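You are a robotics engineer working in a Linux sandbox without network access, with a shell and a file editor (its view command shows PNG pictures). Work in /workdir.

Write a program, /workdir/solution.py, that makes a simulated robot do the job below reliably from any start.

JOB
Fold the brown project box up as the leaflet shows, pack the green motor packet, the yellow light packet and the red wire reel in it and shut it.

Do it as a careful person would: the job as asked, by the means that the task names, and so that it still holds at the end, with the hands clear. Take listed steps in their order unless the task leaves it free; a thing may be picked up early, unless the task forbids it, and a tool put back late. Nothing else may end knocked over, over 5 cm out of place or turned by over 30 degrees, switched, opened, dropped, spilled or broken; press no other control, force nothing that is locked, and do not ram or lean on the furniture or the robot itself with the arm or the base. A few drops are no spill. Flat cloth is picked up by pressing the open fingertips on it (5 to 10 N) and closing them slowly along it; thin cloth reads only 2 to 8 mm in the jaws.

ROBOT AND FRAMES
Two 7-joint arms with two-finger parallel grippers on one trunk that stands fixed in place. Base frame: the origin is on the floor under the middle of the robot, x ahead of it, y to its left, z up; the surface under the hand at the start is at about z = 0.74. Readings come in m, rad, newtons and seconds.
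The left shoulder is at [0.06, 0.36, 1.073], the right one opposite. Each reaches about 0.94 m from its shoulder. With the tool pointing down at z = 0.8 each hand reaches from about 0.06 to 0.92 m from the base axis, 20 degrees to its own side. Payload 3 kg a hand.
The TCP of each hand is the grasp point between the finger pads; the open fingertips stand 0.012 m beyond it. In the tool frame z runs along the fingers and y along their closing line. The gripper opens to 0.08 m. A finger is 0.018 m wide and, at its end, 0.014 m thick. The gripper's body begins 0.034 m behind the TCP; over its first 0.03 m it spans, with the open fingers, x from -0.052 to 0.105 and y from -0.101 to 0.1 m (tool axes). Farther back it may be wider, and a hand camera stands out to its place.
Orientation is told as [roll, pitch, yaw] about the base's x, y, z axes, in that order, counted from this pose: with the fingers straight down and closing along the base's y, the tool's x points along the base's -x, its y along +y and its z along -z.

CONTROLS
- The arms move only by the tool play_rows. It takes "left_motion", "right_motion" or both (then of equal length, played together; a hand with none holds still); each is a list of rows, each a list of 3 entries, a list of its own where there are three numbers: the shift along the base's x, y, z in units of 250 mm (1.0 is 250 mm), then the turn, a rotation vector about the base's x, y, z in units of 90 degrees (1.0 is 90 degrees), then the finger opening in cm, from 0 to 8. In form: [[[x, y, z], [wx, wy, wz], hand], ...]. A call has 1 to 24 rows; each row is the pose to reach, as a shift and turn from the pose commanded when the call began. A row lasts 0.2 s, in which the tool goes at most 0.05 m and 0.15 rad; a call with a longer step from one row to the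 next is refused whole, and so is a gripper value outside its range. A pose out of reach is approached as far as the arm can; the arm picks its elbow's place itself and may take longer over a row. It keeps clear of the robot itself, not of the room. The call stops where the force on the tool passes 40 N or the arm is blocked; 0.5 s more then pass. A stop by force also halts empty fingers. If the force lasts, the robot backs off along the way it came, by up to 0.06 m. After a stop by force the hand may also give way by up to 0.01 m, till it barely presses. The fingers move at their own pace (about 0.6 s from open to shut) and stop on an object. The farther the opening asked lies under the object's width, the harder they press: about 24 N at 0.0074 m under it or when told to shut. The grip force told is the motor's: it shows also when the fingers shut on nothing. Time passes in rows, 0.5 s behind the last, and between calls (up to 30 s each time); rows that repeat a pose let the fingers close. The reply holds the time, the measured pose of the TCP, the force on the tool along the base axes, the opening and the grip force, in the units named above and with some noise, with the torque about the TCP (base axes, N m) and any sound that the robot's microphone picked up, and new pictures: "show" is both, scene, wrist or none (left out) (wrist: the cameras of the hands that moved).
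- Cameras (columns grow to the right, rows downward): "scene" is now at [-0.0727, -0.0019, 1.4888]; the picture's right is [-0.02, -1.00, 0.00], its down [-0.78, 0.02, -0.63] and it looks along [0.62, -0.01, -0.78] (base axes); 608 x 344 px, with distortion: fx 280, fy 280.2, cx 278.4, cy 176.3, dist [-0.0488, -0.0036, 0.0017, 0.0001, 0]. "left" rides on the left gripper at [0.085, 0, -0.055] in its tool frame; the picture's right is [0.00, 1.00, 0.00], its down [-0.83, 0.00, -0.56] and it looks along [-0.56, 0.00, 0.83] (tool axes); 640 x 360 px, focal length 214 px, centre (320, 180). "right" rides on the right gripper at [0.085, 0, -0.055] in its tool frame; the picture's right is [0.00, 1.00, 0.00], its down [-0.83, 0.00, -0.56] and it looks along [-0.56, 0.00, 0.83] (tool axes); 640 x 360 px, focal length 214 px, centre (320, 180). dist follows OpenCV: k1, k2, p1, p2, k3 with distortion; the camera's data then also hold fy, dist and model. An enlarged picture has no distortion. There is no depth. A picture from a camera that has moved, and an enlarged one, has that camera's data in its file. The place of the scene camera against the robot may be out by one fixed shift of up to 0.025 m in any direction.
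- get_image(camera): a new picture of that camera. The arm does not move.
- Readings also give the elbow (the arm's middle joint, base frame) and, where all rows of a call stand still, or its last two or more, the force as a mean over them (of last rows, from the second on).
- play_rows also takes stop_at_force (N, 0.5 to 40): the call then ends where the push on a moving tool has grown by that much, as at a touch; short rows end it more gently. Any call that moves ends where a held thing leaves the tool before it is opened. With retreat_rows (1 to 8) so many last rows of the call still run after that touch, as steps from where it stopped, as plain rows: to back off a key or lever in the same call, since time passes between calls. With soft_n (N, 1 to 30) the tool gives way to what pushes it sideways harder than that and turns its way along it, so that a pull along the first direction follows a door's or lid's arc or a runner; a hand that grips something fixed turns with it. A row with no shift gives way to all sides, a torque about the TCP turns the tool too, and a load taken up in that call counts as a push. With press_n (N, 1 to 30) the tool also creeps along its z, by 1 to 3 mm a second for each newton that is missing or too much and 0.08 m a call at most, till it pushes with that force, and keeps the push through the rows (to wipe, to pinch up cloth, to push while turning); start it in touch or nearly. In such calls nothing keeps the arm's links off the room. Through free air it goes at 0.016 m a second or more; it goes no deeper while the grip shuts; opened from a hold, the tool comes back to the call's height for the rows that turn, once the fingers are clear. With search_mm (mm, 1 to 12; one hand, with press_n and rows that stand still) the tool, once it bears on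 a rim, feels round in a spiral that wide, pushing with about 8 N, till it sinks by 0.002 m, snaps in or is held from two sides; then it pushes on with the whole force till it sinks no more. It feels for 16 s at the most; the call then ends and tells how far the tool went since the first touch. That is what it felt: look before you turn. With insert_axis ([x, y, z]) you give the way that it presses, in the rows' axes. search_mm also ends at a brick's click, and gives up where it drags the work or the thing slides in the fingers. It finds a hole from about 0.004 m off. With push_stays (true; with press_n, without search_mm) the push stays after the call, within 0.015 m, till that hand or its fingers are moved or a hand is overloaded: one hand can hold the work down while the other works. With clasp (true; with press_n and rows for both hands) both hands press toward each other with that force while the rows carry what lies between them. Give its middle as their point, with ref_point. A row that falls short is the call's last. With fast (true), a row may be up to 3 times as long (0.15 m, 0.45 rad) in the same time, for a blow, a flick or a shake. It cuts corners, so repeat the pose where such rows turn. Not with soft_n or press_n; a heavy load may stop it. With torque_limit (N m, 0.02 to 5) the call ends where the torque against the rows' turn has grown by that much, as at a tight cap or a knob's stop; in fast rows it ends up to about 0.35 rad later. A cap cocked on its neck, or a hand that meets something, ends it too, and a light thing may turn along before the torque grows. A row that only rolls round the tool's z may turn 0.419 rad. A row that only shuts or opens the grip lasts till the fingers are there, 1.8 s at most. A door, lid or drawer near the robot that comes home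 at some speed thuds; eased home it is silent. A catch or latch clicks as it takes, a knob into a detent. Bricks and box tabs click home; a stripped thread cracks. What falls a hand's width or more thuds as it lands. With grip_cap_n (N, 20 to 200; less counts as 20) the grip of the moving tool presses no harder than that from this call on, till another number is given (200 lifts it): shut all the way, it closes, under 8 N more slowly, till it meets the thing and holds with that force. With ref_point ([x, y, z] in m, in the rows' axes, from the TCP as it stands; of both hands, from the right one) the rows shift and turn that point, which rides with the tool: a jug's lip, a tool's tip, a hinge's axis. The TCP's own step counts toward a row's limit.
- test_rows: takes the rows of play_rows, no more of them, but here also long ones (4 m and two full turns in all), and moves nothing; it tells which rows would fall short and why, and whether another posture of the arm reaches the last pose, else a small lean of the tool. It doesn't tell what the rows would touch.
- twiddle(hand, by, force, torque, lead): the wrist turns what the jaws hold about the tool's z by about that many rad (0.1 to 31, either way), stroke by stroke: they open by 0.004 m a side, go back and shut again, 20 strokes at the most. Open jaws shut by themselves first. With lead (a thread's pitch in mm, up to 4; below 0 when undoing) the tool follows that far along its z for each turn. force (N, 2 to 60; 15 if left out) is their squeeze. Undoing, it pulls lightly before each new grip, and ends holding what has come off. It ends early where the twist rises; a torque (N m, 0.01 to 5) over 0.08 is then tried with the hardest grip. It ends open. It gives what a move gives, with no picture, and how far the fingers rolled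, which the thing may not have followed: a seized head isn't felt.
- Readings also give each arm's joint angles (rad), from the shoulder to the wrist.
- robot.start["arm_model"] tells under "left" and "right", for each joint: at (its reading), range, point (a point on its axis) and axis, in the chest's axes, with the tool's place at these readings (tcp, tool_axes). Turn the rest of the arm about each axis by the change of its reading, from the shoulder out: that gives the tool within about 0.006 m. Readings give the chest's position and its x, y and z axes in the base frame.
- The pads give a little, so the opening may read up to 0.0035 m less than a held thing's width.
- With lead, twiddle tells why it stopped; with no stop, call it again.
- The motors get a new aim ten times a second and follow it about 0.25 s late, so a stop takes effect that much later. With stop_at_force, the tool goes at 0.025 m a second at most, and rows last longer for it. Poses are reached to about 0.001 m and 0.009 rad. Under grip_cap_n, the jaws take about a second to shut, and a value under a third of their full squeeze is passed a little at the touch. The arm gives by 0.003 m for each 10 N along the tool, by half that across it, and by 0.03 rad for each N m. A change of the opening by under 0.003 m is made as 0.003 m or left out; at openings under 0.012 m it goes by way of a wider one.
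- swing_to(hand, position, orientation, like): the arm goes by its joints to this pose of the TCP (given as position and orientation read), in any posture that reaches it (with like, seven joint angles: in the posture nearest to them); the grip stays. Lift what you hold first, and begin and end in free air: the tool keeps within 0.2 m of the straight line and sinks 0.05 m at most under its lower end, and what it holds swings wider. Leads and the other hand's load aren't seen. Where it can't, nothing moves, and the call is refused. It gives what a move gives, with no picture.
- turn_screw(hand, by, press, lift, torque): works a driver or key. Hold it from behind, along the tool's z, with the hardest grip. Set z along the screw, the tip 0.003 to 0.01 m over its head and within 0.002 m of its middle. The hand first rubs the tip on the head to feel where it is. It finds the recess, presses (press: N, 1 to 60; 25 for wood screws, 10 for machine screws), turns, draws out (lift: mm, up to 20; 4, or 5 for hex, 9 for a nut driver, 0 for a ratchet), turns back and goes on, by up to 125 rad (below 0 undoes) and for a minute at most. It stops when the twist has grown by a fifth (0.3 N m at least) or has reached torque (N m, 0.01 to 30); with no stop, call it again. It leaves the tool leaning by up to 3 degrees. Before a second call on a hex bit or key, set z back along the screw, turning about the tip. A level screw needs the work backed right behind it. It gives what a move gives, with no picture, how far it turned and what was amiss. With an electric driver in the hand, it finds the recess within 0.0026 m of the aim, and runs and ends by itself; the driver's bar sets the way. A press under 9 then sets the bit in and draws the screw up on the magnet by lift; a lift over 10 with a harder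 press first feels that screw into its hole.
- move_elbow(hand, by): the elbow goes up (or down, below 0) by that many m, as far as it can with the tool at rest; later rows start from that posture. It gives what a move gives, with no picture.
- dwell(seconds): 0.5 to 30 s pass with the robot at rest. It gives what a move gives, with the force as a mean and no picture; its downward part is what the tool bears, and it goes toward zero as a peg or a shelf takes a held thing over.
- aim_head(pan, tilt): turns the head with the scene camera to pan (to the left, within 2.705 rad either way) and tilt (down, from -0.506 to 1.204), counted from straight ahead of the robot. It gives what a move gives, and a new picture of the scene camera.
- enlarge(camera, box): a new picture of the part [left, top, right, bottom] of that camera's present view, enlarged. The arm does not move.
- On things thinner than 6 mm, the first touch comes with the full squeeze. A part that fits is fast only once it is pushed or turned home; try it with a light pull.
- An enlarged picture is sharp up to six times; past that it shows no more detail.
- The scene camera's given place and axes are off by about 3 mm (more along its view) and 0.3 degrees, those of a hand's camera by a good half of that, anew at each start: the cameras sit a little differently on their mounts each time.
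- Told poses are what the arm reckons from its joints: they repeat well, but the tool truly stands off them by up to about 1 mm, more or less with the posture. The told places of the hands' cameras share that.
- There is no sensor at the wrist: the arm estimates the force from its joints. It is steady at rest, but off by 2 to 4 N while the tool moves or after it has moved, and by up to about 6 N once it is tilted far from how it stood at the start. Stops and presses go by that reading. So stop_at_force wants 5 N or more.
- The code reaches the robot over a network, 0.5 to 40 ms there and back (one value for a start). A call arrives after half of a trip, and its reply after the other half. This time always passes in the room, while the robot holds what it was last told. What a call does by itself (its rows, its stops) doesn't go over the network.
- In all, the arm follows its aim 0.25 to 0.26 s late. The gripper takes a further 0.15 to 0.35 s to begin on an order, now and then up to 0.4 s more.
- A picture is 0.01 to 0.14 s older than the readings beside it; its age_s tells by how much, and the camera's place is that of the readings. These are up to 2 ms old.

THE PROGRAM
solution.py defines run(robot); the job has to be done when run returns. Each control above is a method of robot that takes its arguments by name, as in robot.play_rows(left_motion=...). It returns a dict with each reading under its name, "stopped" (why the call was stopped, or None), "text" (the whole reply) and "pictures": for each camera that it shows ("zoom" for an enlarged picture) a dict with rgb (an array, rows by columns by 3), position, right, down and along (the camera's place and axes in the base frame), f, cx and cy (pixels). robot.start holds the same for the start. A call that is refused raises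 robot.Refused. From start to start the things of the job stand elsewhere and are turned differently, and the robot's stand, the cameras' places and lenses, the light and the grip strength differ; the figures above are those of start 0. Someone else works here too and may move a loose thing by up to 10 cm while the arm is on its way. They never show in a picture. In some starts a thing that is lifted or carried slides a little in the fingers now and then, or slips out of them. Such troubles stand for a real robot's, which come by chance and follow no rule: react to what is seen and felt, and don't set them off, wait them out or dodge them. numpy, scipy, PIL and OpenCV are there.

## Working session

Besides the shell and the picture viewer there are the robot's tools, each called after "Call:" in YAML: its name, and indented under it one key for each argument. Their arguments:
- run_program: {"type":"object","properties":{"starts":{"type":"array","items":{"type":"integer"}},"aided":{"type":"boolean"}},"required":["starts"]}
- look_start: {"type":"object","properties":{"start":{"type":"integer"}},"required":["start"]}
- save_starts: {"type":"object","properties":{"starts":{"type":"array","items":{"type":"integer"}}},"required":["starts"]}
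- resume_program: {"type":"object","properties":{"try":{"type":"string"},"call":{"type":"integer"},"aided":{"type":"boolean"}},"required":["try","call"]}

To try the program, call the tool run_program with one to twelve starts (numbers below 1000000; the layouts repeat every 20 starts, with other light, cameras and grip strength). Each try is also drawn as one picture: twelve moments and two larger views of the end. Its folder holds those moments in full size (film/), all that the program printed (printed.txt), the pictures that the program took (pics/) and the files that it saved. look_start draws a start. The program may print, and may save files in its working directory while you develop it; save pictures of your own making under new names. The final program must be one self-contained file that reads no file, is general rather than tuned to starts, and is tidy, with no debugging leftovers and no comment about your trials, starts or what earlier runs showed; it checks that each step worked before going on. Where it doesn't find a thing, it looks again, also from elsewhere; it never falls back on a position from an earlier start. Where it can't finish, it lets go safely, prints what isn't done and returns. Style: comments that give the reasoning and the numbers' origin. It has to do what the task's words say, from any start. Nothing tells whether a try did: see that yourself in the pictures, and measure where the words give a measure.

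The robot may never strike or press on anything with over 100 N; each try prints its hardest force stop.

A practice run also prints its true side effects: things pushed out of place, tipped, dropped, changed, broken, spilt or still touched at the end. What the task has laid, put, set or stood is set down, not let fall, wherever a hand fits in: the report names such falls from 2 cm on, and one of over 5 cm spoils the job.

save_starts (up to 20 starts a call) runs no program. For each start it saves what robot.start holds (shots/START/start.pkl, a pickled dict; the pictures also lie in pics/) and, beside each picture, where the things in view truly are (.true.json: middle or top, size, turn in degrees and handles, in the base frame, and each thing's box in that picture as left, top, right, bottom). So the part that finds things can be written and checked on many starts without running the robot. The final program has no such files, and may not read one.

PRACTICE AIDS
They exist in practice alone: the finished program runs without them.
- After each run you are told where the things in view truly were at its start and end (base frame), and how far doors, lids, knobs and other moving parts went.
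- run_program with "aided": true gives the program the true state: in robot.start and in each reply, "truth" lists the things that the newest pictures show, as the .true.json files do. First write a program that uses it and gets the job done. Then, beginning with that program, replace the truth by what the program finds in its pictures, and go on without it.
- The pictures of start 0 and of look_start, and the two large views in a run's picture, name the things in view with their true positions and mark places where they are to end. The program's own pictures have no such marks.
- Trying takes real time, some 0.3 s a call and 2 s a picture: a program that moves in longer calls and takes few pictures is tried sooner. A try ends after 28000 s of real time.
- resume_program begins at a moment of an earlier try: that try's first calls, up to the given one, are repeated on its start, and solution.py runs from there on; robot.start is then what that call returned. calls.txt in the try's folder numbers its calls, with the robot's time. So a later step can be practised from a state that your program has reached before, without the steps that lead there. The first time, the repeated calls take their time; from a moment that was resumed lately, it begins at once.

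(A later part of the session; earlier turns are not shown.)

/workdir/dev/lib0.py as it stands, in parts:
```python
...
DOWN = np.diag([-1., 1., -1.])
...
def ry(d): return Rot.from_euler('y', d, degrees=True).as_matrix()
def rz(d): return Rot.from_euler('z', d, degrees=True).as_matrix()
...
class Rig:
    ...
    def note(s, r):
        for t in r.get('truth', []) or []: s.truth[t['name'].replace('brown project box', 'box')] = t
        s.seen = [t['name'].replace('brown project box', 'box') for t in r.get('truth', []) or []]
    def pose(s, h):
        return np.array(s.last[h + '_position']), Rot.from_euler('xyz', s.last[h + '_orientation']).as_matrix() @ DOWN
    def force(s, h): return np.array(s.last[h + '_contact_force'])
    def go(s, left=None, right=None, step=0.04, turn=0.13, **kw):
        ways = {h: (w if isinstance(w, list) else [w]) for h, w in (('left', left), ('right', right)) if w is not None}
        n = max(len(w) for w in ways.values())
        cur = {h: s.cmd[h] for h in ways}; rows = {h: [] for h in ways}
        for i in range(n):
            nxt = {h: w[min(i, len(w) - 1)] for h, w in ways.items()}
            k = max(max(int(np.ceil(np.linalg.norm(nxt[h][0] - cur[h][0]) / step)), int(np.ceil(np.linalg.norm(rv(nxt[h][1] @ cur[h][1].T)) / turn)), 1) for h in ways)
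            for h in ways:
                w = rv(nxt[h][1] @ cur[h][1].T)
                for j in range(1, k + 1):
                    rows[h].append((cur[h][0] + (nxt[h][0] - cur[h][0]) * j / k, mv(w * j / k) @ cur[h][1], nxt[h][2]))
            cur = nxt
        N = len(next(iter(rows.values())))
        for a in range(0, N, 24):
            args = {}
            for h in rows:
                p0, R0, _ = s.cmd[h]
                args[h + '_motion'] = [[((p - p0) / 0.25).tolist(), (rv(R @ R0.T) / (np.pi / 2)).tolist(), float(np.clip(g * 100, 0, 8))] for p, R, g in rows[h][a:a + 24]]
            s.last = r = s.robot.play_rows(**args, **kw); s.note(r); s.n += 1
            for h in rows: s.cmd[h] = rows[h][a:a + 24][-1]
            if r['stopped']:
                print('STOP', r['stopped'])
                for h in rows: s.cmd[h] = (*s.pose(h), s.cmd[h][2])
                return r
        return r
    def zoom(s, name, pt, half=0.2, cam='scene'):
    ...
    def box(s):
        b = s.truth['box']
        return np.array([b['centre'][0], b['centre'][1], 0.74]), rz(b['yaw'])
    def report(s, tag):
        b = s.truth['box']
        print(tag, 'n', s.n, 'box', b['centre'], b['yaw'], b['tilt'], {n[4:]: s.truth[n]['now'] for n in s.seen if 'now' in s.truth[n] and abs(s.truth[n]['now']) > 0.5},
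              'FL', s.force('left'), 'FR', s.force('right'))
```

Call:
run_program:
  starts: [0]
  aided: true

```text
start 0: the program ran to its end; ended at 24 s after 13 calls; force stops 0; side effects: hk box is still touched; picture: runs/003_start0/film.png
truly, at the start (base frame, m): brown project box middle [0.541, 0.001, 0.741], turned -74.0 degrees; green motor packet middle [0.624, 0.235, 0.75], turned -130.0 degrees; brown project box inside top [0.542, 0.002, 0.743], turned -74.0 degrees; yellow light packet middle [0.434, 0.17, 0.749], turned 28.0 degrees; red wire reel middle [0.583, -0.242, 0.75], turned 102.0 degrees; brown project box right back ear middle [0.646, -0.083, 0.741], turned to 0.0 degrees (shut 90.0, open 0.0); brown project box right side middle [0.571, -0.105, 0.741], turned to 0.0 degrees (shut 90.0, open 0.0); deck spacer middle [0.586, 0.52, 0.766], turned 90.0 degrees; brass thumb nut middle [0.526, 0.52, 0.754], turned 90.0 degrees; brown project box right lid wing middle [0.716, -0.052, 0.741], turned to 0.0 degrees (shut 90.0, open 0.0); brown project box left back ear middle [0.585, 0.129, 0.741], turned to 0.0 degrees (shut 90.0, open 0.0); brown project box right front ear middle [0.494, -0.127, 0.741], turned to -0.0 degrees (shut 90.0, open 0.0); rover battery middle [0.466, 0.527, 0.755], turned -90.0 degrees; brown project box left lid wing middle [0.661, 0.14, 0.741], turned to 0.0 degrees (shut 90.0, open 0.0); brown project box left side middle [0.51, 0.108, 0.741], turned to 0.0 degrees (shut 90.0, open 0.0); deck spacer middle [0.586, 0.57, 0.766], turned 90.0 degrees
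truly, at the end (base frame, m): brown project box middle [0.541, 0.001, 0.741], turned -74.0 degrees; green motor packet middle [0.624, 0.235, 0.75], turned -130.0 degrees; brown project box inside top [0.543, 0.002, 0.743], turned -74.0 degrees; yellow light packet middle [0.434, 0.17, 0.749], turned 28.0 degrees; red wire reel middle [0.583, -0.242, 0.75], turned 102.0 degrees; brown project box right side middle [0.572, -0.105, 0.742], turned to 0.0 degrees (shut 90.0, open 0.0); brown project box front wall middle [0.466, -0.02, 0.742], turned to -0.0 degrees (shut 90.0, open 0.0); brown project box back wall middle [0.617, 0.023, 0.741], turned to 0.0 degrees (shut 90.0, open 0.0); brown project box left side middle [0.511, 0.107, 0.742], turned to 0.0 degrees (shut 90.0, open 0.0); brown project box right back ear middle [0.647, -0.084, 0.742], turned to 0.0 degrees (shut 90.0, open 0.0); brown project box right front ear middle [0.495, -0.127, 0.742], turned to -0.0 degrees (shut 90.0, open 0.0); brown project box wall top middle [0.442, -0.027, 0.742], turned to -0.0 degrees (shut 90.0, open 0.0); brown project box left back ear middle [0.586, 0.129, 0.742], turned to 0.0 degrees (shut 90.0, open 0.0); brown project box left front ear middle [0.434, 0.085, 0.742], turned to -0.0 degrees (shut 90.0, open 0.0); brown project box inner wall middle [0.419, -0.034, 0.742], turned to -0.0 degrees (shut 90.0, open 0.0); brown project box lid middle [0.687, 0.043, 0.742], turned to -0.0 degrees (shut 90.0, open 0.0)
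truly, parts that move: brown project box right back ear turns from 90 (shut) to 0 (open) degrees: 0 at the start, 0 to 0 on the way, 0 at the end; brown project box right side turns from 90 (shut) to 0 (open) degrees: 0 at the start, 0 to 0 on the way, 0 at the end; brown project box right lid wing turns from 90 (shut) to 0 (open) degrees: 0 at the start, 0 to 0 on the way, 0 at the end; brown project box left back ear turns from 90 (shut) to 0 (open) degrees: 0 at the start, 0 to 0 on the way, 0 at the end; brown project box right front ear turns from 90 (shut) to 0 (open) degrees: -0 at the start, -0 to -0 on the way, -0 at the end; brown project box left lid wing turns from 90 (shut) to 0 (open) degrees: 0 at the start, 0 to 0 on the way, 0 at the end; brown project box left side turns from 90 (shut) to 0 (open) degrees: 0 at the start, 0 to 0 on the way, 0 at the end; brown project box wall top turns from 90 (shut) to 0 (open) degrees: -0 at the start, -0 to -0 on the way, -0 at the end
]
STOP stopped in row 1 (left hand): the force on the tool changed by as much as was asked; the commanded pose now lies on the row's line, as far along as the tool got
time_s: 18.6
left_position: [0.5342, 0.0245, 0.7578]
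left_orientation: [-0.002, -0.435, -1.286]
left_contact_force: [0.4, 2.0, -1.4]
left_ft_torque: [-0.07, 0.15, -0.04]
left_opening: 0.0
left_grip_force: 19.2
left_joint angles: [0.136, 0.709, 0.503, 2.201, 0.609, -0.017, -1.417]
left_elbow: [0.3131, 0.2851, 1.2659]
right_position: [0.4995, -0.2503, 0.9503]
right_orientation: [0.0, 0.003, 0.0]
right_contact_force: [-1.9, 0.4, 1.2]
right_ft_torque: [0.02, -0.28, 0.09]
right_opening: 0.0
right_grip_force: 19.1
right_joint angles: [-0.316, -0.108, 0.565, 2.524, 0.089, 0.714, 0.178]
right_elbow: [0.107, -0.3289, 1.395]
left joints allow a turn about the tool's z of: [3.665, -4.014]
chest position: [-0.0002, 0.0001, 1.0728]
chest axes: [[1.0, 0.0, 0.0001], [0.0, 1.0, 0.0], [-0.0001, 0.0, 1.0]]
head pan, tilt: [-0.021, 0.895]
stopped in row 1 (left hand): the force on the tool changed by as much as was asked; the commanded pose now lies on the row's line, as far along as the tool got
held n 10 box [0.541, 0.002, 0.741] -74.0 0 {} FL [ 0.4  2.  -1.4] FR [-1.9  0.4  1.2]
STOP stopped in row 1 (right hand): the force on the tool changed by as much as was asked; the commanded pose now lies on the row's line, as far along as the tool got
time_s: 23.9
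left_position: [0.5342, 0.0246, 0.7579]
left_orientation: [-0.002, -0.435, -1.286]
left_contact_force: [-0.4, 1.3, -0.6]
left_ft_torque: [0.0, 0.09, 0.0]
left_opening: 0.0
left_grip_force: 18.7
left_joint angles: [0.134, 0.709, 0.503, 2.201, 0.609, -0.017, -1.417]
left_elbow: [0.3131, 0.2851, 1.2659]
right_position: [0.5822, -0.1443, 0.7523]
right_orientation: [0.0, -0.002, 1.852]
right_contact_force: [-2.8, 1.4, 1.1]
right_ft_torque: [-0.03, -0.34, 0.18]
right_opening: 0.0
right_grip_force: 18.3
right_joint angles: [-0.136, 0.714, 0.48, 2.079, -0.672, 0.504, -1.005]
right_elbow: [0.3251, -0.3581, 1.2641]
right joints allow a turn about the tool's z of: [3.84, -2.967]
chest position: [-0.0002, 0.0001, 1.0728]
chest axes: [[1.0, 0.0, 0.0001], [0.0, 1.0, 0.0], [-0.0001, 0.0, 1.0]]
head pan, tilt: [-0.021, 0.895]
stopped in row 1 (right hand): the force on the tool changed by as much as was asked; the commanded pose now lies on the row's line, as far along as the tool got
touch n 13 box [0.541, 0.001, 0.741] -74.0 0 {} FL [-0.4  1.3 -0.6] FR [-2.8  1.4  1.1]
```

```bash
cd /workdir; cat > dev/mont.py <<'EOF'
import sys, glob, os
from PIL import Image, ImageDraw
# usage: mont.py run_number cols [scale] names...   (names may be globs; default: all pngs saved by program)
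run=sorted(glob.glob(f'/workdir/runs/{int(sys.argv[1]):03d}_*'))[-1]
cols=int(sys.argv[2]); sc=float(sys.argv[3])
fs=[]
for n in sys.argv[4:] or ['*']:
    fs+=[f for f in sorted(glob.glob(f'{run}/{n}.png')) if not f.endswith('film.png')]
ims=[Image.open(f).convert('RGB') for f in fs]
W,H=int(ims[0].size[0]*sc),int(ims[0].size[1]*sc)
rows=(len(ims)+cols-1)//cols
o=Image.new('RGB',(cols*W,rows*H))
for i,(m,f) in enumerate(zip(ims,fs)):
    m=m.resize((W,H),Image.LANCZOS).point(lambda v:int(255*(v/255)**0.8)); ImageDraw.Draw(m).text((4,4),os.path.basename(f)[:-4],fill=(255,255,0))
    o.paste(m,((i%cols)*W,(i//cols)*H))
o.save('/workdir/pics/m.png'); print(run,len(ims),o.size)
EOF
python3 dev/mont.py 3 2 1 'g*' 'h*'
```

```text
/workdir/runs/003_start0 5 (1216, 1038)
```

View /workdir/pics/m.png

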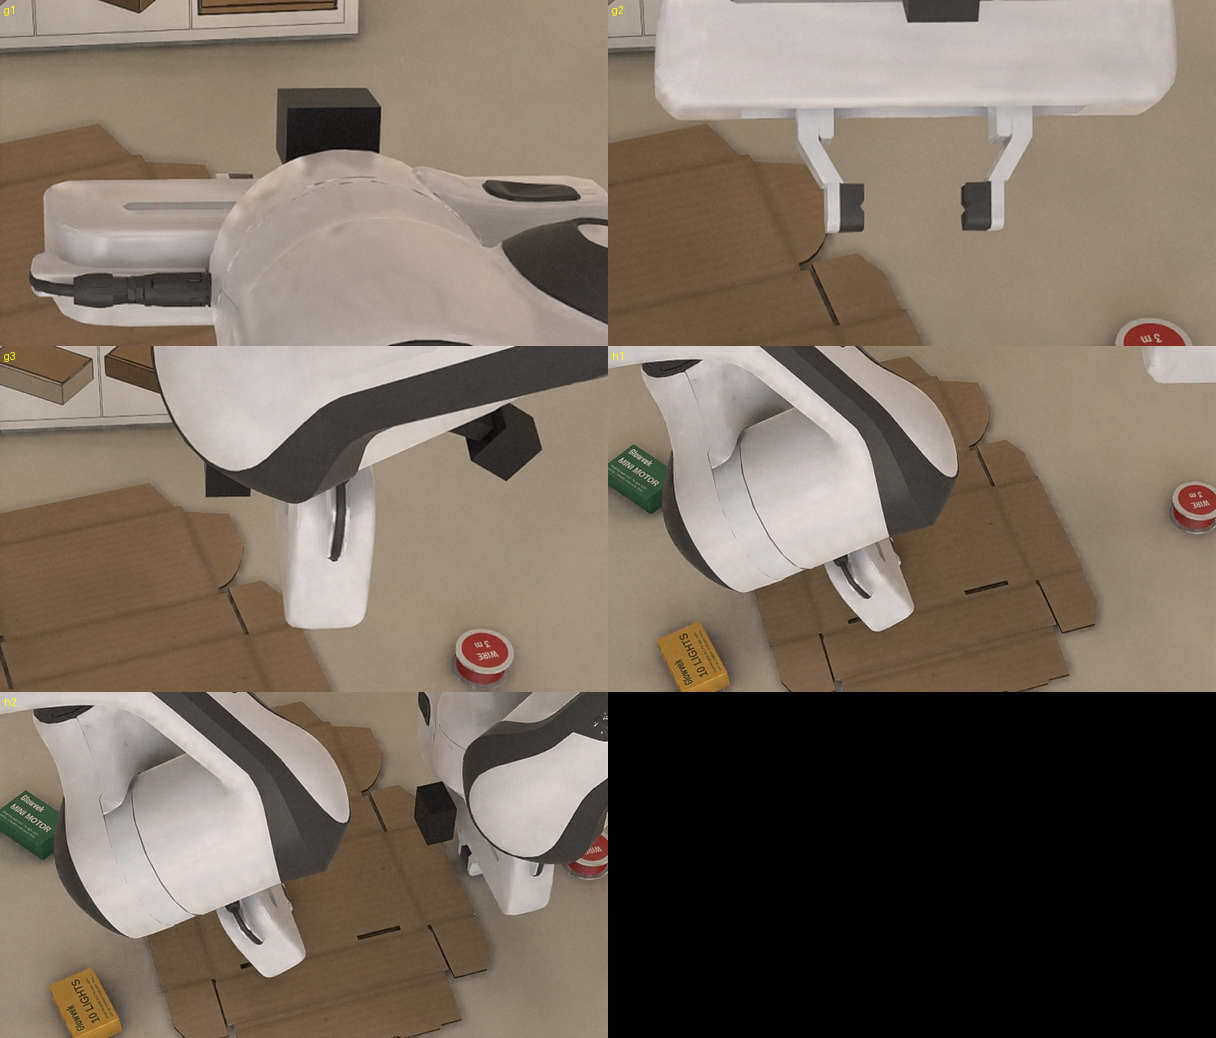

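```bash
cd /workdir/dev; sed -i "s/print('STOP', r\['stopped'\])/print('STOP', r['stopped'][:70])/" lib0.py; cat > e2.py <<'EOF'
def run(robot):
    g = Rig(robot)
    c, B = g.box()
    def P(x, y, z): return c + B @ np.array([x, y, z]) / 1000
    def loc(p): return (B.T @ (p - c)) * 1000
    def tip(x, y, z, R, o): return (P(x, y, z) - R[:, 2] * 0.012, R, o)
    def at(h):
        p, R = g.pose(h); return loc(p + R[:, 2] * 0.012)
    RL = B @ ry(-35) @ DOWN
    RR = B @ rz(180) @ DOWN
    g.go(left=[tip(-40, 0, 100, RL, 0), tip(-40, 0, 15, RL, 0)], right=[tip(150, 0, 100, RR, 0), tip(150, 0, 10, RR, 0)])
    r = g.go(left=tip(-40, 0, -5, RL, 0), stop_at_force=8)
    z = at('left')[2]; print(at('left'))
    g.go(left=tip(-40, 0, z - 4, RL, 0))
    g.zoom('a0', P(50, 0, 30), 0.2); g.report('held'); print(at('left'))
    r = g.go(right=tip(150, 0, -5, RR, 0), stop_at_force=6)
    z0 = at('right')[2]; print(at('right'))
    g.go(right=tip(150, 0, z0 + 0.3, RR, 0))
    for x in (144, 143, 142, 141, 140, 139):
        g.go(right=tip(x, 0, z0 + 0.3, RR, 0)); g.report(f'x{x}'); print(at('right'))
    L = 139 - 9 - 89
    for a in (5, 10, 20, 30, 45, 60):
        t = np.radians(a)
        g.go(right=tip(89 + 9 + L * np.cos(t), 0, z0 + 0.3 + L * np.sin(t) - a * 0.1, RR, 0))
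        g.zoom(f'a{a:03d}', P(50, 0, 30), 0.2); g.report(f'a{a}'); print(at('right'))
    for x in (150, 110, 150, 100, 150, 90, 150, 80, 150, 70, 150):
        g.go(right=tip(x, 0, 25, RR, 0), step=0.01)
        g.report(f'x{x}')
        if x == 150:
            r = robot.dwell(seconds=5); g.note(r); g.report('  later')
    g.zoom(f'b', P(50, 0, 30), 0.2)
EOF
cat lib0.py e2.py > ../solution.py
```

```text
(no output)
```

Call:
run_program:
  starts: [0]
  aided: true

```text
start 0: the program ran to its end; ended at 70 s after 42 calls; force stops 0; side effects: hk box is still touched; picture: runs/004_start0/film.png
truly, at the start (base frame, m): brown project box middle [0.541, 0.001, 0.741], turned -74.0 degrees; green motor packet middle [0.624, 0.235, 0.75], turned -130.0 degrees; brown project box inside top [0.542, 0.002, 0.743], turned -74.0 degrees; yellow light packet middle [0.434, 0.17, 0.749], turned 28.0 degrees; red wire reel middle [0.583, -0.242, 0.75], turned 102.0 degrees; brown project box right back ear middle [0.646, -0.083, 0.741], turned to 0.0 degrees (shut 90.0, open 0.0); brown project box right side middle [0.571, -0.105, 0.741], turned to 0.0 degrees (shut 90.0, open 0.0); deck spacer middle [0.586, 0.52, 0.766], turned 90.0 degrees; brass thumb nut middle [0.526, 0.52, 0.754], turned 90.0 degrees; brown project box right lid wing middle [0.716, -0.052, 0.741], turned to 0.0 degrees (shut 90.0, open 0.0); brown project box left back ear middle [0.585, 0.129, 0.741], turned to 0.0 degrees (shut 90.0, open 0.0); brown project box right front ear middle [0.494, -0.127, 0.741], turned to -0.0 degrees (shut 90.0, open 0.0); rover battery middle [0.466, 0.527, 0.755], turned -90.0 degrees; brown project box left lid wing middle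 [0.661, 0.14, 0.741], turned to 0.0 degrees (shut 90.0, open 0.0); brown project box left side middle [0.51, 0.108, 0.741], turned to 0.0 degrees (shut 90.0, open 0.0); deck spacer middle [0.586, 0.57, 0.766], turned 90.0 degrees
truly, at the end (base frame, m): brown project box middle [0.541, 0.002, 0.741], turned -74.0 degrees; green motor packet middle [0.624, 0.235, 0.75], turned -130.0 degrees; brown project box inside top [0.542, 0.003, 0.743], turned -74.0 degrees; yellow light packet middle [0.434, 0.17, 0.749], turned 28.0 degrees; red wire reel middle [0.583, -0.242, 0.75], turned 102.0 degrees; brown project box right side middle [0.571, -0.104, 0.742], turned to 0.3 degrees (shut 90.0, open 0.0); brown project box left side middle [0.511, 0.109, 0.742], turned to 0.0 degrees (shut 90.0, open 0.0); brown project box back wall middle [0.616, 0.024, 0.741], turned to 0.0 degrees (shut 90.0, open 0.0); brown project box front wall middle [0.465, -0.019, 0.741], turned to 0.0 degrees (shut 90.0, open 0.0); brown project box right back ear middle [0.646, -0.083, 0.742], turned to 0.0 degrees (shut 90.0, open 0.0); brown project box right front ear middle [0.494, -0.126, 0.742], turned to -0.0 degrees (shut 90.0, open 0.0); brown project box left back ear middle [0.585, 0.13, 0.742], turned to 0.0 degrees (shut 90.0, open 0.0); brown project box left front ear middle [0.433, 0.087, 0.742], turned to -0.0 degrees (shut 90.0, open 0.0); brown project box wall top middle [0.442, -0.026, 0.742], turned to -0.0 degrees (shut 90.0, open 0.0); brown project box inner wall middle [0.418, -0.033, 0.742], turned to -0.0 degrees (shut 90.0, open 0.0); brown project box lid middle [0.686, 0.044, 0.741], turned to -0.0 degrees (shut 90.0, open 0.0)
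truly, parts that move: brown project box right back ear turns from 90 (shut) to 0 (open) degrees: 0 at the start, 0 to 0 on the way, 0 at the end; brown project box right side turns from 90 (shut) to 0 (open) degrees: 0 at the start, 0 to 0.3 on the way, 0.3 at the end; brown project box right lid wing turns from 90 (shut) to 0 (open) degrees: 0 at the start, 0 to 0 on the way, -0 at the end; brown project box left back ear turns from 90 (shut) to 0 (open) degrees: 0 at the start, 0 to 0 on the way, 0 at the end; brown project box right front ear turns from 90 (shut) to 0 (open) degrees: -0 at the start, -0 to -0 on the way, -0 at the end; brown project box left lid wing turns from 90 (shut) to 0 (open) degrees: 0 at the start, 0 to 0 on the way, 0 at the end; brown project box left side turns from 90 (shut) to 0 (open) degrees: 0 at the start, 0 to 0 on the way, 0 at the end; brown project box back wall turns from 90 (shut) to 0 (open) degrees: -0 at the start, -0 to -0 on the way, 0 at the end
 [0.541, 0.001, 0.741] -74.0 0 {} FL [ 0.5  0.4 -1.8] FR [-0.3  0.   2.6]
[140.7019  -0.0928   0.7   ]
x140 n 11 box [0.541, 0.001, 0.741] -74.0 0 {} FL [ 0.4  0.6 -1.7] FR [-0.9  0.5  1.5]
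[140.0841   0.2924   0.4   ]
x139 n 12 box [0.541, 0.002, 0.741] -74.0 0 {} FL [ 0.3  1.1 -1.6] FR [-0.9 -0.5  1.9]
[139.3151   0.5129   0.6   ]
a5 n 14 box [0.54, 0.003, 0.741] -74.0 0 {} FL [ 0.6  0.6 -2.4] FR [-0.3  0.6  0.5]
[138.5998  -0.5304   3.8   ]
a10 n 16 box [0.54, 0.003, 0.741] -74.0 0 {} FL [ 0.3  0.6 -1.7] FR [-0.1 -0.6  0.8]
[138.2705  -0.2279   6.3   ]
a20 n 18 box [0.54, 0.003, 0.741] -74.0 0 {} FL [ 0.4  0.5 -2. ] FR [-1.4  0.6  0.9]
[136.7459  -0.1028  12.1   ]
a30 n 20 box [0.54, 0.003, 0.741] -74.0 0 {} FL [ 0.4  0.8 -2.1] FR [-0.2  0.6  2. ]
[133.5589  -0.3333  18.1   ]
a45 n 22 box [0.54, 0.003, 0.741] -74.0 0 {} FL [ 0.7  0.5 -2.2] FR [-2.6  1.   1.3]
[127.4054  -0.0252  24.3   ]
a60 n 24 box [0.54, 0.003, 0.741] -74.0 0 {} FL [ 0.5  0.4 -2.1] FR [ 0.   1.6 -0.4]
[118.5873   0.4227  29.8   ]
x150 n 25 box [0.54, 0.003, 0.741] -74.0 0 {} FL [ 0.4  1.2 -1.5] FR [-0.6  2.2  0.6]
  later n 25 box [0.54, 0.003, 0.741] -74.0 0 {} FL [ 0.4  1.2 -1.5] FR [-0.6  2.2  0.6]
x110 n 26 box [0.54, 0.003, 0.741] -74.0 0 {} FL [ 0.4  0.5 -2.3] FR [-1.   0.3 -0.8]
x150 n 27 box [0.54, 0.003, 0.741] -74.0 0 {} FL [ 0.3  1.2 -1.6] FR [-0.2  1.2  1.5]
  later n 27 box [0.54, 0.002, 0.741] -74.0 0 {} FL [ 0.3  1.2 -1.6] FR [-0.2  1.2  1.5]
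x100 n 28 box [0.54, 0.002, 0.741] -74.0 0 {} FL [ 0.5  0.1 -1.6] FR [-1.1  1.5  2.1]
x150 n 29 box [0.541, 0.002, 0.741] -74.0 0 {} FL [ 0.   1.2 -1. ] FR [-2.3  2.   0.8]
  later n 29 box [0.541, 0.002, 0.741] -74.0 0 {} FL [ 0.   1.2 -1. ] FR [-2.3  2.   0.8]
x90 n 30 box [0.541, 0.002, 0.741] -74.0 0 {} FL [ 0.5  0.2 -1.9] FR [-0.3 -0.4 -1.9]
x150 n 31 box [0.541, 0.002, 0.741] -74.0 0 {} FL [ 0.   0.9 -1.4] FR [-0.7  0.9  0.3]
  later n 31 box [0.541, 0.002, 0.741] -74.0 0 {} FL [ 0.   0.9 -1.4] FR [-0.7  0.9  0.3]
x80 n 32 box [0.541, 0.002, 0.741] -74.0 0 {} FL [ 0.5  0.  -1.8] FR [-0.9  0.1 -0.4]
x150 n 33 box [0.541, 0.002, 0.741] -74.0 0 {} FL [ 0.2  0.8 -1.8] FR [-0.6  2.1  1. ]
  later n 33 box [0.541, 0.002, 0.741] -74.0 0 {} FL [ 0.2  0.8 -1.8] FR [-0.6  2.1  1. ]
x70 n 34 box [0.541, 0.002, 0.741] -74.0 0 {} FL [ 0.6  0.1 -2. ] FR [-0.8  0.3  0.3]
x150 n 35 box [0.541, 0.002, 0.741] -74.0 0 {} FL [ 0.3  0.9 -1.9] FR [0.3 0.7 0.8]
  later n 35 box [0.541, 0.002, 0.741] -74.0 0 {} FL [ 0.3  0.9 -1.9] FR [0.3 0.7 0.8]
```

```bash
cd /workdir; cat runs/004*/printed.txt | cut -c1-220; python3 dev/mont.py 4 3 0.8
```

```text
STOP stopped in row 1 (left hand): the force on the tool changed by as much
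[-40.2166   0.0898   8.1711]
held n 4 box [0.541, 0.002, 0.741] -74.0 0 {} FL [-1.5  3.1  9.1] FR [-1.1  0.4  0.8]
[-40.2167   0.119    7.9711]
STOP stopped in row 1 (right hand): the force on the tool changed by as muc
[150.0006  -0.6786   0.4   ]
x144 n 7 box [0.541, 0.001, 0.741] -74.0 0 {} FL [ 0.5  0.4 -2.2] FR [0.6 0.1 2.2]
[144.5617  -0.0553   0.4   ]
x143 n 8 box [0.541, 0.001, 0.741] -74.0 0 {} FL [ 0.4  0.8 -1.7] FR [ 0.4 -0.2  1.9]
[143.5729   0.1242   0.6   ]
x142 n 9 box [0.541, 0.001, 0.741] -74.0 0 {} FL [ 0.4  0.9 -1.5] FR [ 0.3 -0.1  2.1]
[141.6631  -0.3685   0.6   ]
x141 n 10 box [0.541, 0.001, 0.741] -74.0 0 {} FL [ 0.5  0.4 -1.8] FR [-0.3  0.   2.6]
[140.7019  -0.0928   0.7   ]
x140 n 11 box [0.541, 0.001, 0.741] -74.0 0 {} FL [ 0.4  0.6 -1.7] FR [-0.9  0.5  1.5]
[140.0841   0.2924   0.4   ]
x139 n 12 box [0.541, 0.002, 0.741] -74.0 0 {} FL [ 0.3  1.1 -1.6] FR [-0.9 -0.5  1.9]
[139.3151   0.5129   0.6   ]
a5 n 14 box [0.54, 0.003, 0.741] -74.0 0 {} FL [ 0.6  0.6 -2.4] FR [-0.3  0.6  0.5]
[138.5998  -0.5304   3.8   ]
a10 n 16 box [0.54, 0.003, 0.741] -74.0 0 {} FL [ 0.3  0.6 -1.7] FR [-0.1 -0.6  0.8]
[138.2705  -0.2279   6.3   ]
a20 n 18 box [0.54, 0.003, 0.741] -74.0 0 {} FL [ 0.4  0.5 -2. ] FR [-1.4  0.6  0.9]
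[136.7459  -0.1028  12.1   ]
a30 n 20 box [0.54, 0.003, 0.741] -74.0 0 {} FL [ 0.4  0.8 -2.1] FR [-0.2  0.6  2. ]
[133.5589  -0.3333  18.1   ]
a45 n 22 box [0.54, 0.003, 0.741] -74.0 0 {} FL [ 0.7  0.5 -2.2] FR [-2.6  1.   1.3]
[127.4054  -0.0252  24.3   ]
a60 n 24 box [0.54, 0.003, 0.741] -74.0 0 {} FL [ 0.5  0.4 -2.1] FR [ 0.   1.6 -0.4]
[118.5873   0.4227  29.8   ]
x150 n 25 box [0.54, 0.003, 0.741] -74.0 0 {} FL [ 0.4  1.2 -1.5] FR [-0.6  2.2  0.6]
  later n 25 box [0.54, 0.003, 0.741] -74.0 0 {} FL [ 0.4  1.2 -1.5] FR [-0.6  2.2  0.6]
x110 n 26 box [0.54, 0.003, 0.741] -74.0 0 {} FL [ 0.4  0.5 -2.3] FR [-1.   0.3 -0.8]
x150 n 27 box [0.54, 0.003, 0.741] -74.0 0 {} FL [ 0.3  1.2 -1.6] FR [-0.2  1.2  1.5]
  later n 27 box [0.54, 0.002, 0.741] -74.0 0 {} FL [ 0.3  1.2 -1.6] FR [-0.2  1.2  1.5]
x100 n 28 box [0.54, 0.002, 0.741] -74.0 0 {} FL [ 0.5  0.1 -1.6] FR [-1.1  1.5  2.1]
x150 n 29 box [0.541, 0.002, 0.741] -74.0 0 {} FL [ 0.   1.2 -1. ] FR [-2.3  2.   0.8]
  later n 29 box [0.541, 0.002, 0.741] -74.0 0 {} FL [ 0.   1.2 -1. ] FR [-2.3  2.   0.8]
x90 n 30 box [0.541, 0.002, 0.741] -74.0 0 {} FL [ 0.5  0.2 -1.9] FR [-0.3 -0.4 -1.9]
x150 n 31 box [0.541, 0.002, 0.741] -74.0 0 {} FL [ 0.   0.9 -1.4] FR [-0.7  0.9  0.3]
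  later n 31 box [0.541, 0.002, 0.741] -74.0 0 {} FL [ 0.   0.9 -1.4] FR [-0.7  0.9  0.3]
x80 n 32 box [0.541, 0.002, 0.741] -74.0 0 {} FL [ 0.5  0.  -1.8] FR [-0.9  0.1 -0.4]
x150 n 33 box [0.541, 0.002, 0.741] -74.0 0 {} FL [ 0.2  0.8 -1.8] FR [-0.6  2.1  1. ]
  later n 33 box [0.541, 0.002, 0.741] -74.0 0 {} FL [ 0.2  0.8 -1.8] FR [-0.6  2.1  1. ]
x70 n 34 box [0.541, 0.002, 0.741] -74.0 0 {} FL [ 0.6  0.1 -2. ] FR [-0.8  0.3  0.3]
x150 n 35 box [0.541, 0.002, 0.741] -74.0 0 {} FL [ 0.3  0.9 -1.9] FR [0.3 0.7 0.8]
  later n 35 box [0.541, 0.002, 0.741] -74.0 0 {} FL [ 0.3  0.9 -1.9] FR [0.3 0.7 0.8]
/workdir/runs/004_start0 8 (1458, 828)
```

View /workdir/pics/m.png

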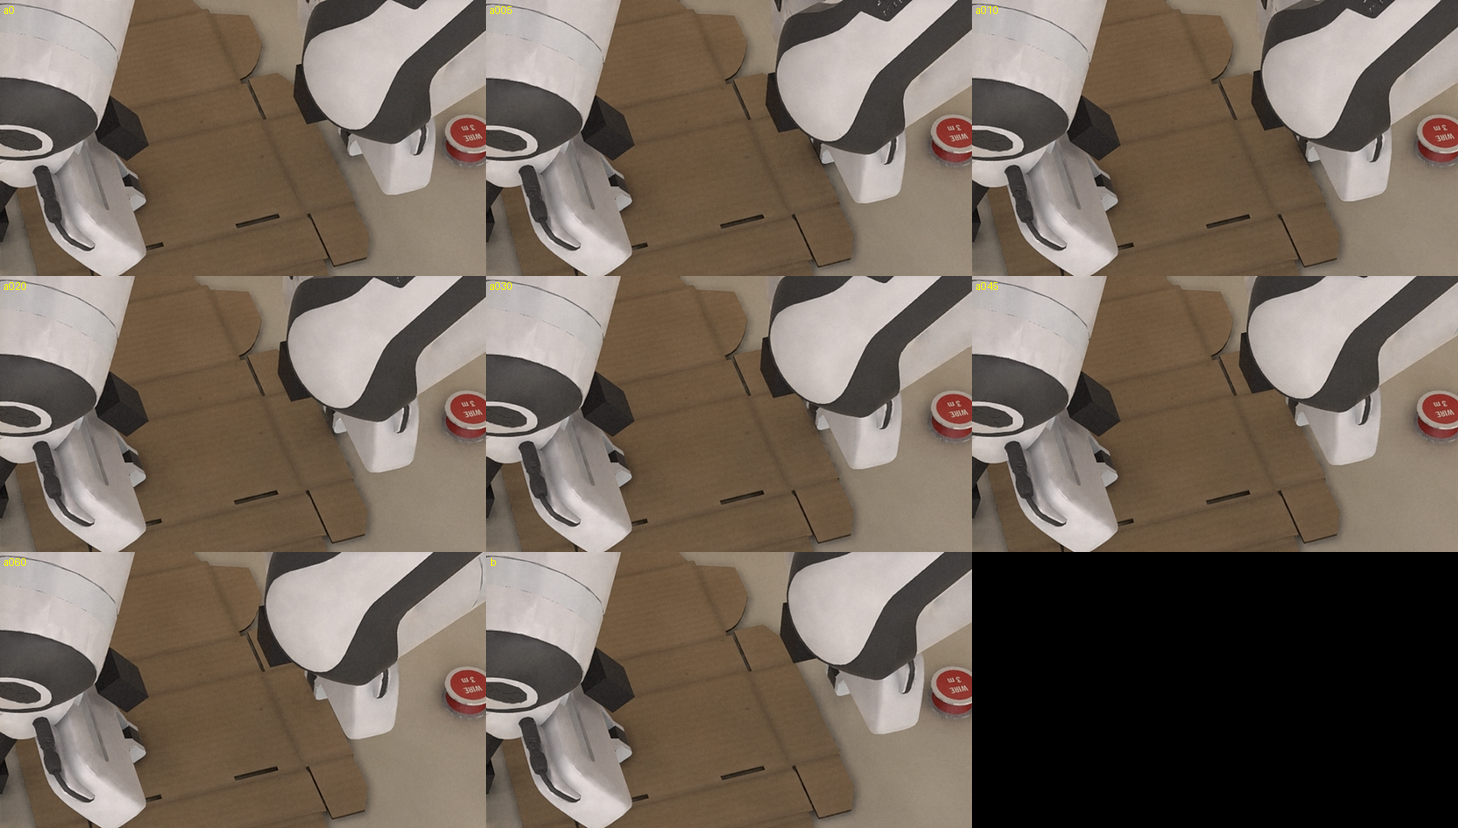

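```bash
cd /workdir/dev; cat >> lib0.py <<'EOF'
class Fr:
    def __init__(s, g): s.g = g; s.c, s.B = g.box()
    def P(s, x, y, z): return s.c + s.B @ np.array([x, y, z]) / 1000
    def loc(s, p): return (s.B.T @ (np.array(p) - s.c)) * 1000
    def tip(s, x, y, z, R, o=0): return (s.P(x, y, z) - (s.B @ R)[:, 2] * 0.012, s.B @ R, o / 1000)
    def at(s, h):
        p, R = s.g.pose(h); return np.round(s.loc(p + R[:, 2] * 0.012), 1)
    def rep(s, tag):
        g = s.g; b = g.truth['box']
        ab = lambda n: ''.join(w[0].upper() if w not in ('lid',) else 'Li' for w in n.split()[1:])
        print(tag, '#%d' % g.n, 'box', np.round(s.loc(b['centre'])).astype(int), b['yaw'], b['tilt'], ' '.join('%s=%.0f' % (ab(n), g.truth[n]['now']) for n in sorted(g.seen) if 'now' in g.truth[n] and abs(g.truth[n]['now']) > 0.5),
              'L', s.at('left'), np.round(s.B.T @ g.force('left')).astype(int), 'R', s.at('right'), np.round(s.B.T @ g.force('right')).astype(int))
EOF
cat > e2.py <<'EOF'
def run(robot):
    g = Rig(robot); f = Fr(g); tip = f.tip
    RL = ry(-35) @ DOWN
    RR = rz(180) @ DOWN
    g.go(left=[tip(-40, 0, 100, RL), tip(-40, 0, 15, RL)], right=[tip(150, 0, 100, RR), tip(150, 0, 10, RR)])
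    g.go(right=tip(150, 0, 0.7, RR))
    g.go(left=tip(-40, 0, 2, RL))
    g.zoom('a0', f.P(50, 0, 30), 0.2); f.rep('held')
    for x in (142, 140, 139, 138):
        g.go(right=tip(x, 0, 0.7, RR)); f.rep(f'x{x}')
    L = 138 - 9 - 89
    for a in (5, 10, 20, 30, 45, 60):
        t = np.radians(a)
        g.go(right=tip(89 + 9 + L * np.cos(t), 0, 0.7 + L * np.sin(t) - a * 0.1, RR))
        if a in (20, 60): g.zoom(f'a{a:03d}', f.P(50, 0, 30), 0.2)
        f.rep(f'a{a}')
    for x in (150, 110, 150, 100, 150, 90, 150, 80, 150, 70, 150):
        g.go(right=tip(x, 0, 25, RR), step=0.01)
        f.rep(f'x{x}')
    r = robot.dwell(seconds=25); g.note(r); f.rep('  later')
    g.zoom(f'b', f.P(50, 0, 30), 0.2)
EOF
cat lib0.py e2.py > ../solution.py
```

```text
(no output)
```

Call:
run_program:
  starts: [0]
  aided: true

```text
start 0: the program ran to its end; ended at 58 s after 29 calls; force stops 1, the hardest at 40 N; side effects: hk box is still touched; picture: runs/005_start0/film.png
truly, at the start (base frame, m): brown project box middle [0.541, 0.001, 0.741], turned -74.0 degrees; green motor packet middle [0.624, 0.235, 0.75], turned -130.0 degrees; brown project box inside top [0.542, 0.002, 0.743], turned -74.0 degrees; yellow light packet middle [0.434, 0.17, 0.749], turned 28.0 degrees; red wire reel middle [0.583, -0.242, 0.75], turned 102.0 degrees; brown project box right back ear middle [0.646, -0.083, 0.741], turned to 0.0 degrees (shut 90.0, open 0.0); brown project box right side middle [0.571, -0.105, 0.741], turned to 0.0 degrees (shut 90.0, open 0.0); deck spacer middle [0.586, 0.52, 0.766], turned 90.0 degrees; brass thumb nut middle [0.526, 0.52, 0.754], turned 90.0 degrees; brown project box right lid wing middle [0.716, -0.052, 0.741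], turned to 0.0 degrees (shut 90.0, open 0.0); brown project box left back ear middle [0.585, 0.129, 0.741], turned to 0.0 degrees (shut 90.0, open 0.0); brown project box right front ear middle [0.494, -0.127, 0.741], turned to -0.0 degrees (shut 90.0, open 0.0); rover battery middle [0.466, 0.527, 0.755], turned -90.0 degrees; brown project box left lid wing middle [0.661, 0.14, 0.741], turned to 0.0 degrees (shut 90.0, open 0.0); brown project box left side middle [0.51, 0.108, 0.741], turned to 0.0 degrees (shut 90.0, open 0.0); deck spacer middle [0.586, 0.57, 0.766], turned 90.0 degrees
truly, at the end (base frame, m): brown project box middle [0.541, 0.003, 0.741], turned -74.0 degrees; green motor packet middle [0.624, 0.235, 0.75], turned -130.0 degrees; brown project box inside top [0.543, 0.003, 0.743], turned -74.0 degrees; yellow light packet middle [0.434, 0.17, 0.749], turned 28.0 degrees; red wire reel middle [0.583, -0.242, 0.75], turned 102.0 degrees; brown project box right side middle [0.571, -0.103, 0.742], turned to 0.5 degrees (shut 90.0, open 0.0); brown project box left side middle [0.511, 0.109, 0.742], turned to 0.2 degrees (shut 90.0, open 0.0); brown project box front wall middle [0.466, -0.018, 0.742], turned to 0.1 degrees (shut 90.0, open 0.0); brown project box back wall middle [0.616, 0.024, 0.741], turned to 0.0 degrees (shut 90.0, open 0.0); brown project box right back ear middle [0.646, -0.082, 0.742], turned to 0.1 degrees (shut 90.0, open 0.0); brown project box right front ear middle [0.494, -0.125, 0.742], turned to -0.0 degrees (shut 90.0, open 0.0); brown project box left back ear middle [0.585, 0.13, 0.742], turned to 0.1 degrees (shut 90.0, open 0.0); brown project box left front ear middle [0.433, 0.087, 0.742], turned to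 -0.0 degrees (shut 90.0, open 0.0); brown project box wall top middle [0.442, -0.025, 0.742], turned to 0.0 degrees (shut 90.0, open 0.0); brown project box inner wall middle [0.418, -0.032, 0.742], turned to 0.0 degrees (shut 90.0, open 0.0); brown project box lid middle [0.686, 0.044, 0.742], turned to -0.0 degrees (shut 90.0, open 0.0)
truly, parts that move: brown project box right back ear turns from 90 (shut) to 0 (open) degrees: 0 at the start, 0 to 0.1 on the way, 0.1 at the end; brown project box right side turns from 90 (shut) to 0 (open) degrees: 0 at the start, 0 to 0.5 on the way, 0.5 at the end; brown project box right lid wing turns from 90 (shut) to 0 (open) degrees: 0 at the start, 0 to 0 on the way, -0 at the end; brown project box left back ear turns from 90 (shut) to 0 (open) degrees: 0 at the start, 0 to 0.2 on the way, 0.1 at the end; brown project box right front ear turns from 90 (shut) to 0 (open) degrees: -0 at the start, -0 to -0 on the way, -0 at the end; brown project box left lid wing turns from 90 (shut) to 0 (open) degrees: 0 at the start, 0 to 0 on the way, 0 at the end; brown project box left side turns from 90 (shut) to 0 (open) degrees: 0 at the start, 0 to 0.3 on the way, 0.2 at the end; brown project box back wall turns from 90 (shut) to 0 (open) degrees: -0 at the start, -0 to -0 on the way, 0 at the end
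STOP stopped in row 1 (left hand): the force on the tool passed its limit a
held #4 box [-1  0  1] -74.0 0  L [-40.2  -0.3   8.3] [0 0 0] R [150.    0.2   0.5] [0 0 3]
x142 #5 box [-1  0  1] -74.0 0  L [-40.2  -0.3   8.1] [-1  0  1] R [142.3  -0.3   0.7] [1 0 1]
x140 #6 box [-1  0  1] -74.0 0  L [-40.2  -0.3   8.1] [-1  0  2] R [140.3   0.1   0.7] [ 1 -1  0]
x139 #7 box [-1  0  1] -74.0 0  L [-40.4  -0.2   8.1] [-1  0  2] R [139.7  -0.4   0.8] [ 2 -1  0]
x138 #8 box [-2  1  1] -74.0 0  L [-40.6   0.1   8.2] [-2  0  2] R [138.5   0.1   0.9] [2 0 0]
a5 #9 box [-2  1  1] -74.0 0  L [-40.5   0.1   8.2] [-1  0  1] R [137.5  -0.2   3.9] [-1  0  2]
a10 #10 box [-2  1  1] -74.0 0  L [-40.2   0.1   8.2] [-1  1  1] R [137.2  -0.5   6.6] [-1 -1  1]
a20 #12 box [-2  1  1] -74.0 0  L [-40.2   0.1   8.2] [-1  1  0] R [135.6  -0.2  12.9] [-1 -2  0]
a30 #13 box [-2  1  1] -74.0 0  L [-40.1   0.1   8.2] [-1  1  1] R [132.9   0.1  17.7] [-1 -3 -2]
a45 #14 box [-2  1  1] -74.0 0  L [-40.1   0.1   8.2] [-1  1  0] R [126.1  -1.   23.9] [-1  1  2]
a60 #16 box [-2  1  1] -74.0 0  L [-40.1   0.1   8.2] [0 0 1] R [118.1  -0.5  29.8] [-2  0  1]
x150 #17 box [-2  1  1] -74.0 0  L [-40.1   0.1   8.2] [-1  1  1] R [150.   -0.6  25.2] [-2 -1 -1]
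x110 #18 box [-2  1  1] -74.0 0  L [-40.1   0.1   8.2] [0 0 1] R [110.1  -0.3  24.8] [0 0 3]
x150 #19 box [-2  1  1] -74.0 0  L [-40.1   0.1   8.2] [-1  1  1] R [149.8  -0.3  25.3] [-2  0  0]
x100 #20 box [-2  1  1] -74.0 0  L [-40.1   0.1   8.2] [0 1 0] R [99.8 -0.1 25.5] [-1  1  1]
x150 #21 box [-2  1  1] -74.0 0  L [-40.1   0.1   8.2] [-1  0  1] R [149.8  -0.7  25.3] [-2 -1  0]
x90 #22 box [-2  1  1] -74.0 0  L [-40.1   0.1   8.2] [0 0 1] R [89.9  0.1 24.5] [ 0  1 -1]
x150 #23 box [-2  1  1] -74.0 0  L [-40.1   0.1   8.2] [-1  1  1] R [150.3  -0.1  24.6] [-1 -1  0]
x80 #24 box [-2  1  1] -74.0 0  L [-40.1   0.1   8.2] [0 1 1] R [80.  -0.3 25.1] [-1  0  0]
x150 #25 box [-2  1  1] -74.0 0  L [-40.1   0.1   8.2] [-1  0  1] R [150.3  -0.3  25.1] [-1 -1  0]
x70 #26 box [-2  1  1] -74.0 0  L [-40.1   0.1   8.2] [0 0 1] R [70.  -0.2 24.9] [-1  1  2]
x150 #27 box [-2  1  1] -74.0 0  L [-40.1   0.1   8.2] [-1  0  1] R [149.8  -0.2  25.1] [-2  1  0]
  later #27 box [-2  1  1] -74.0 0  L [-40.1   0.1   8.2] [-1  0  1] R [149.8  -0.2  25.1] [-2  1  0]
```

```bash
cd /workdir/dev; python3 - <<'EOF'
s=open('e2.py').read()
s=s.replace("g.go(left=tip(-40, 0, 2, RL))","g.go(left=tip(-40, 0, 9.5, RL)); r = g.go(left=[tip(-40, 0, 9.5, RL)]*6, press_n=15, push_stays=True, insert_axis=[0,0,-1]); print(r['text'].split('head pan')[1])")
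open('e2.py','w').write(s)
EOF
cat lib0.py e2.py > ../solution.py
```

```text
(no output)
```

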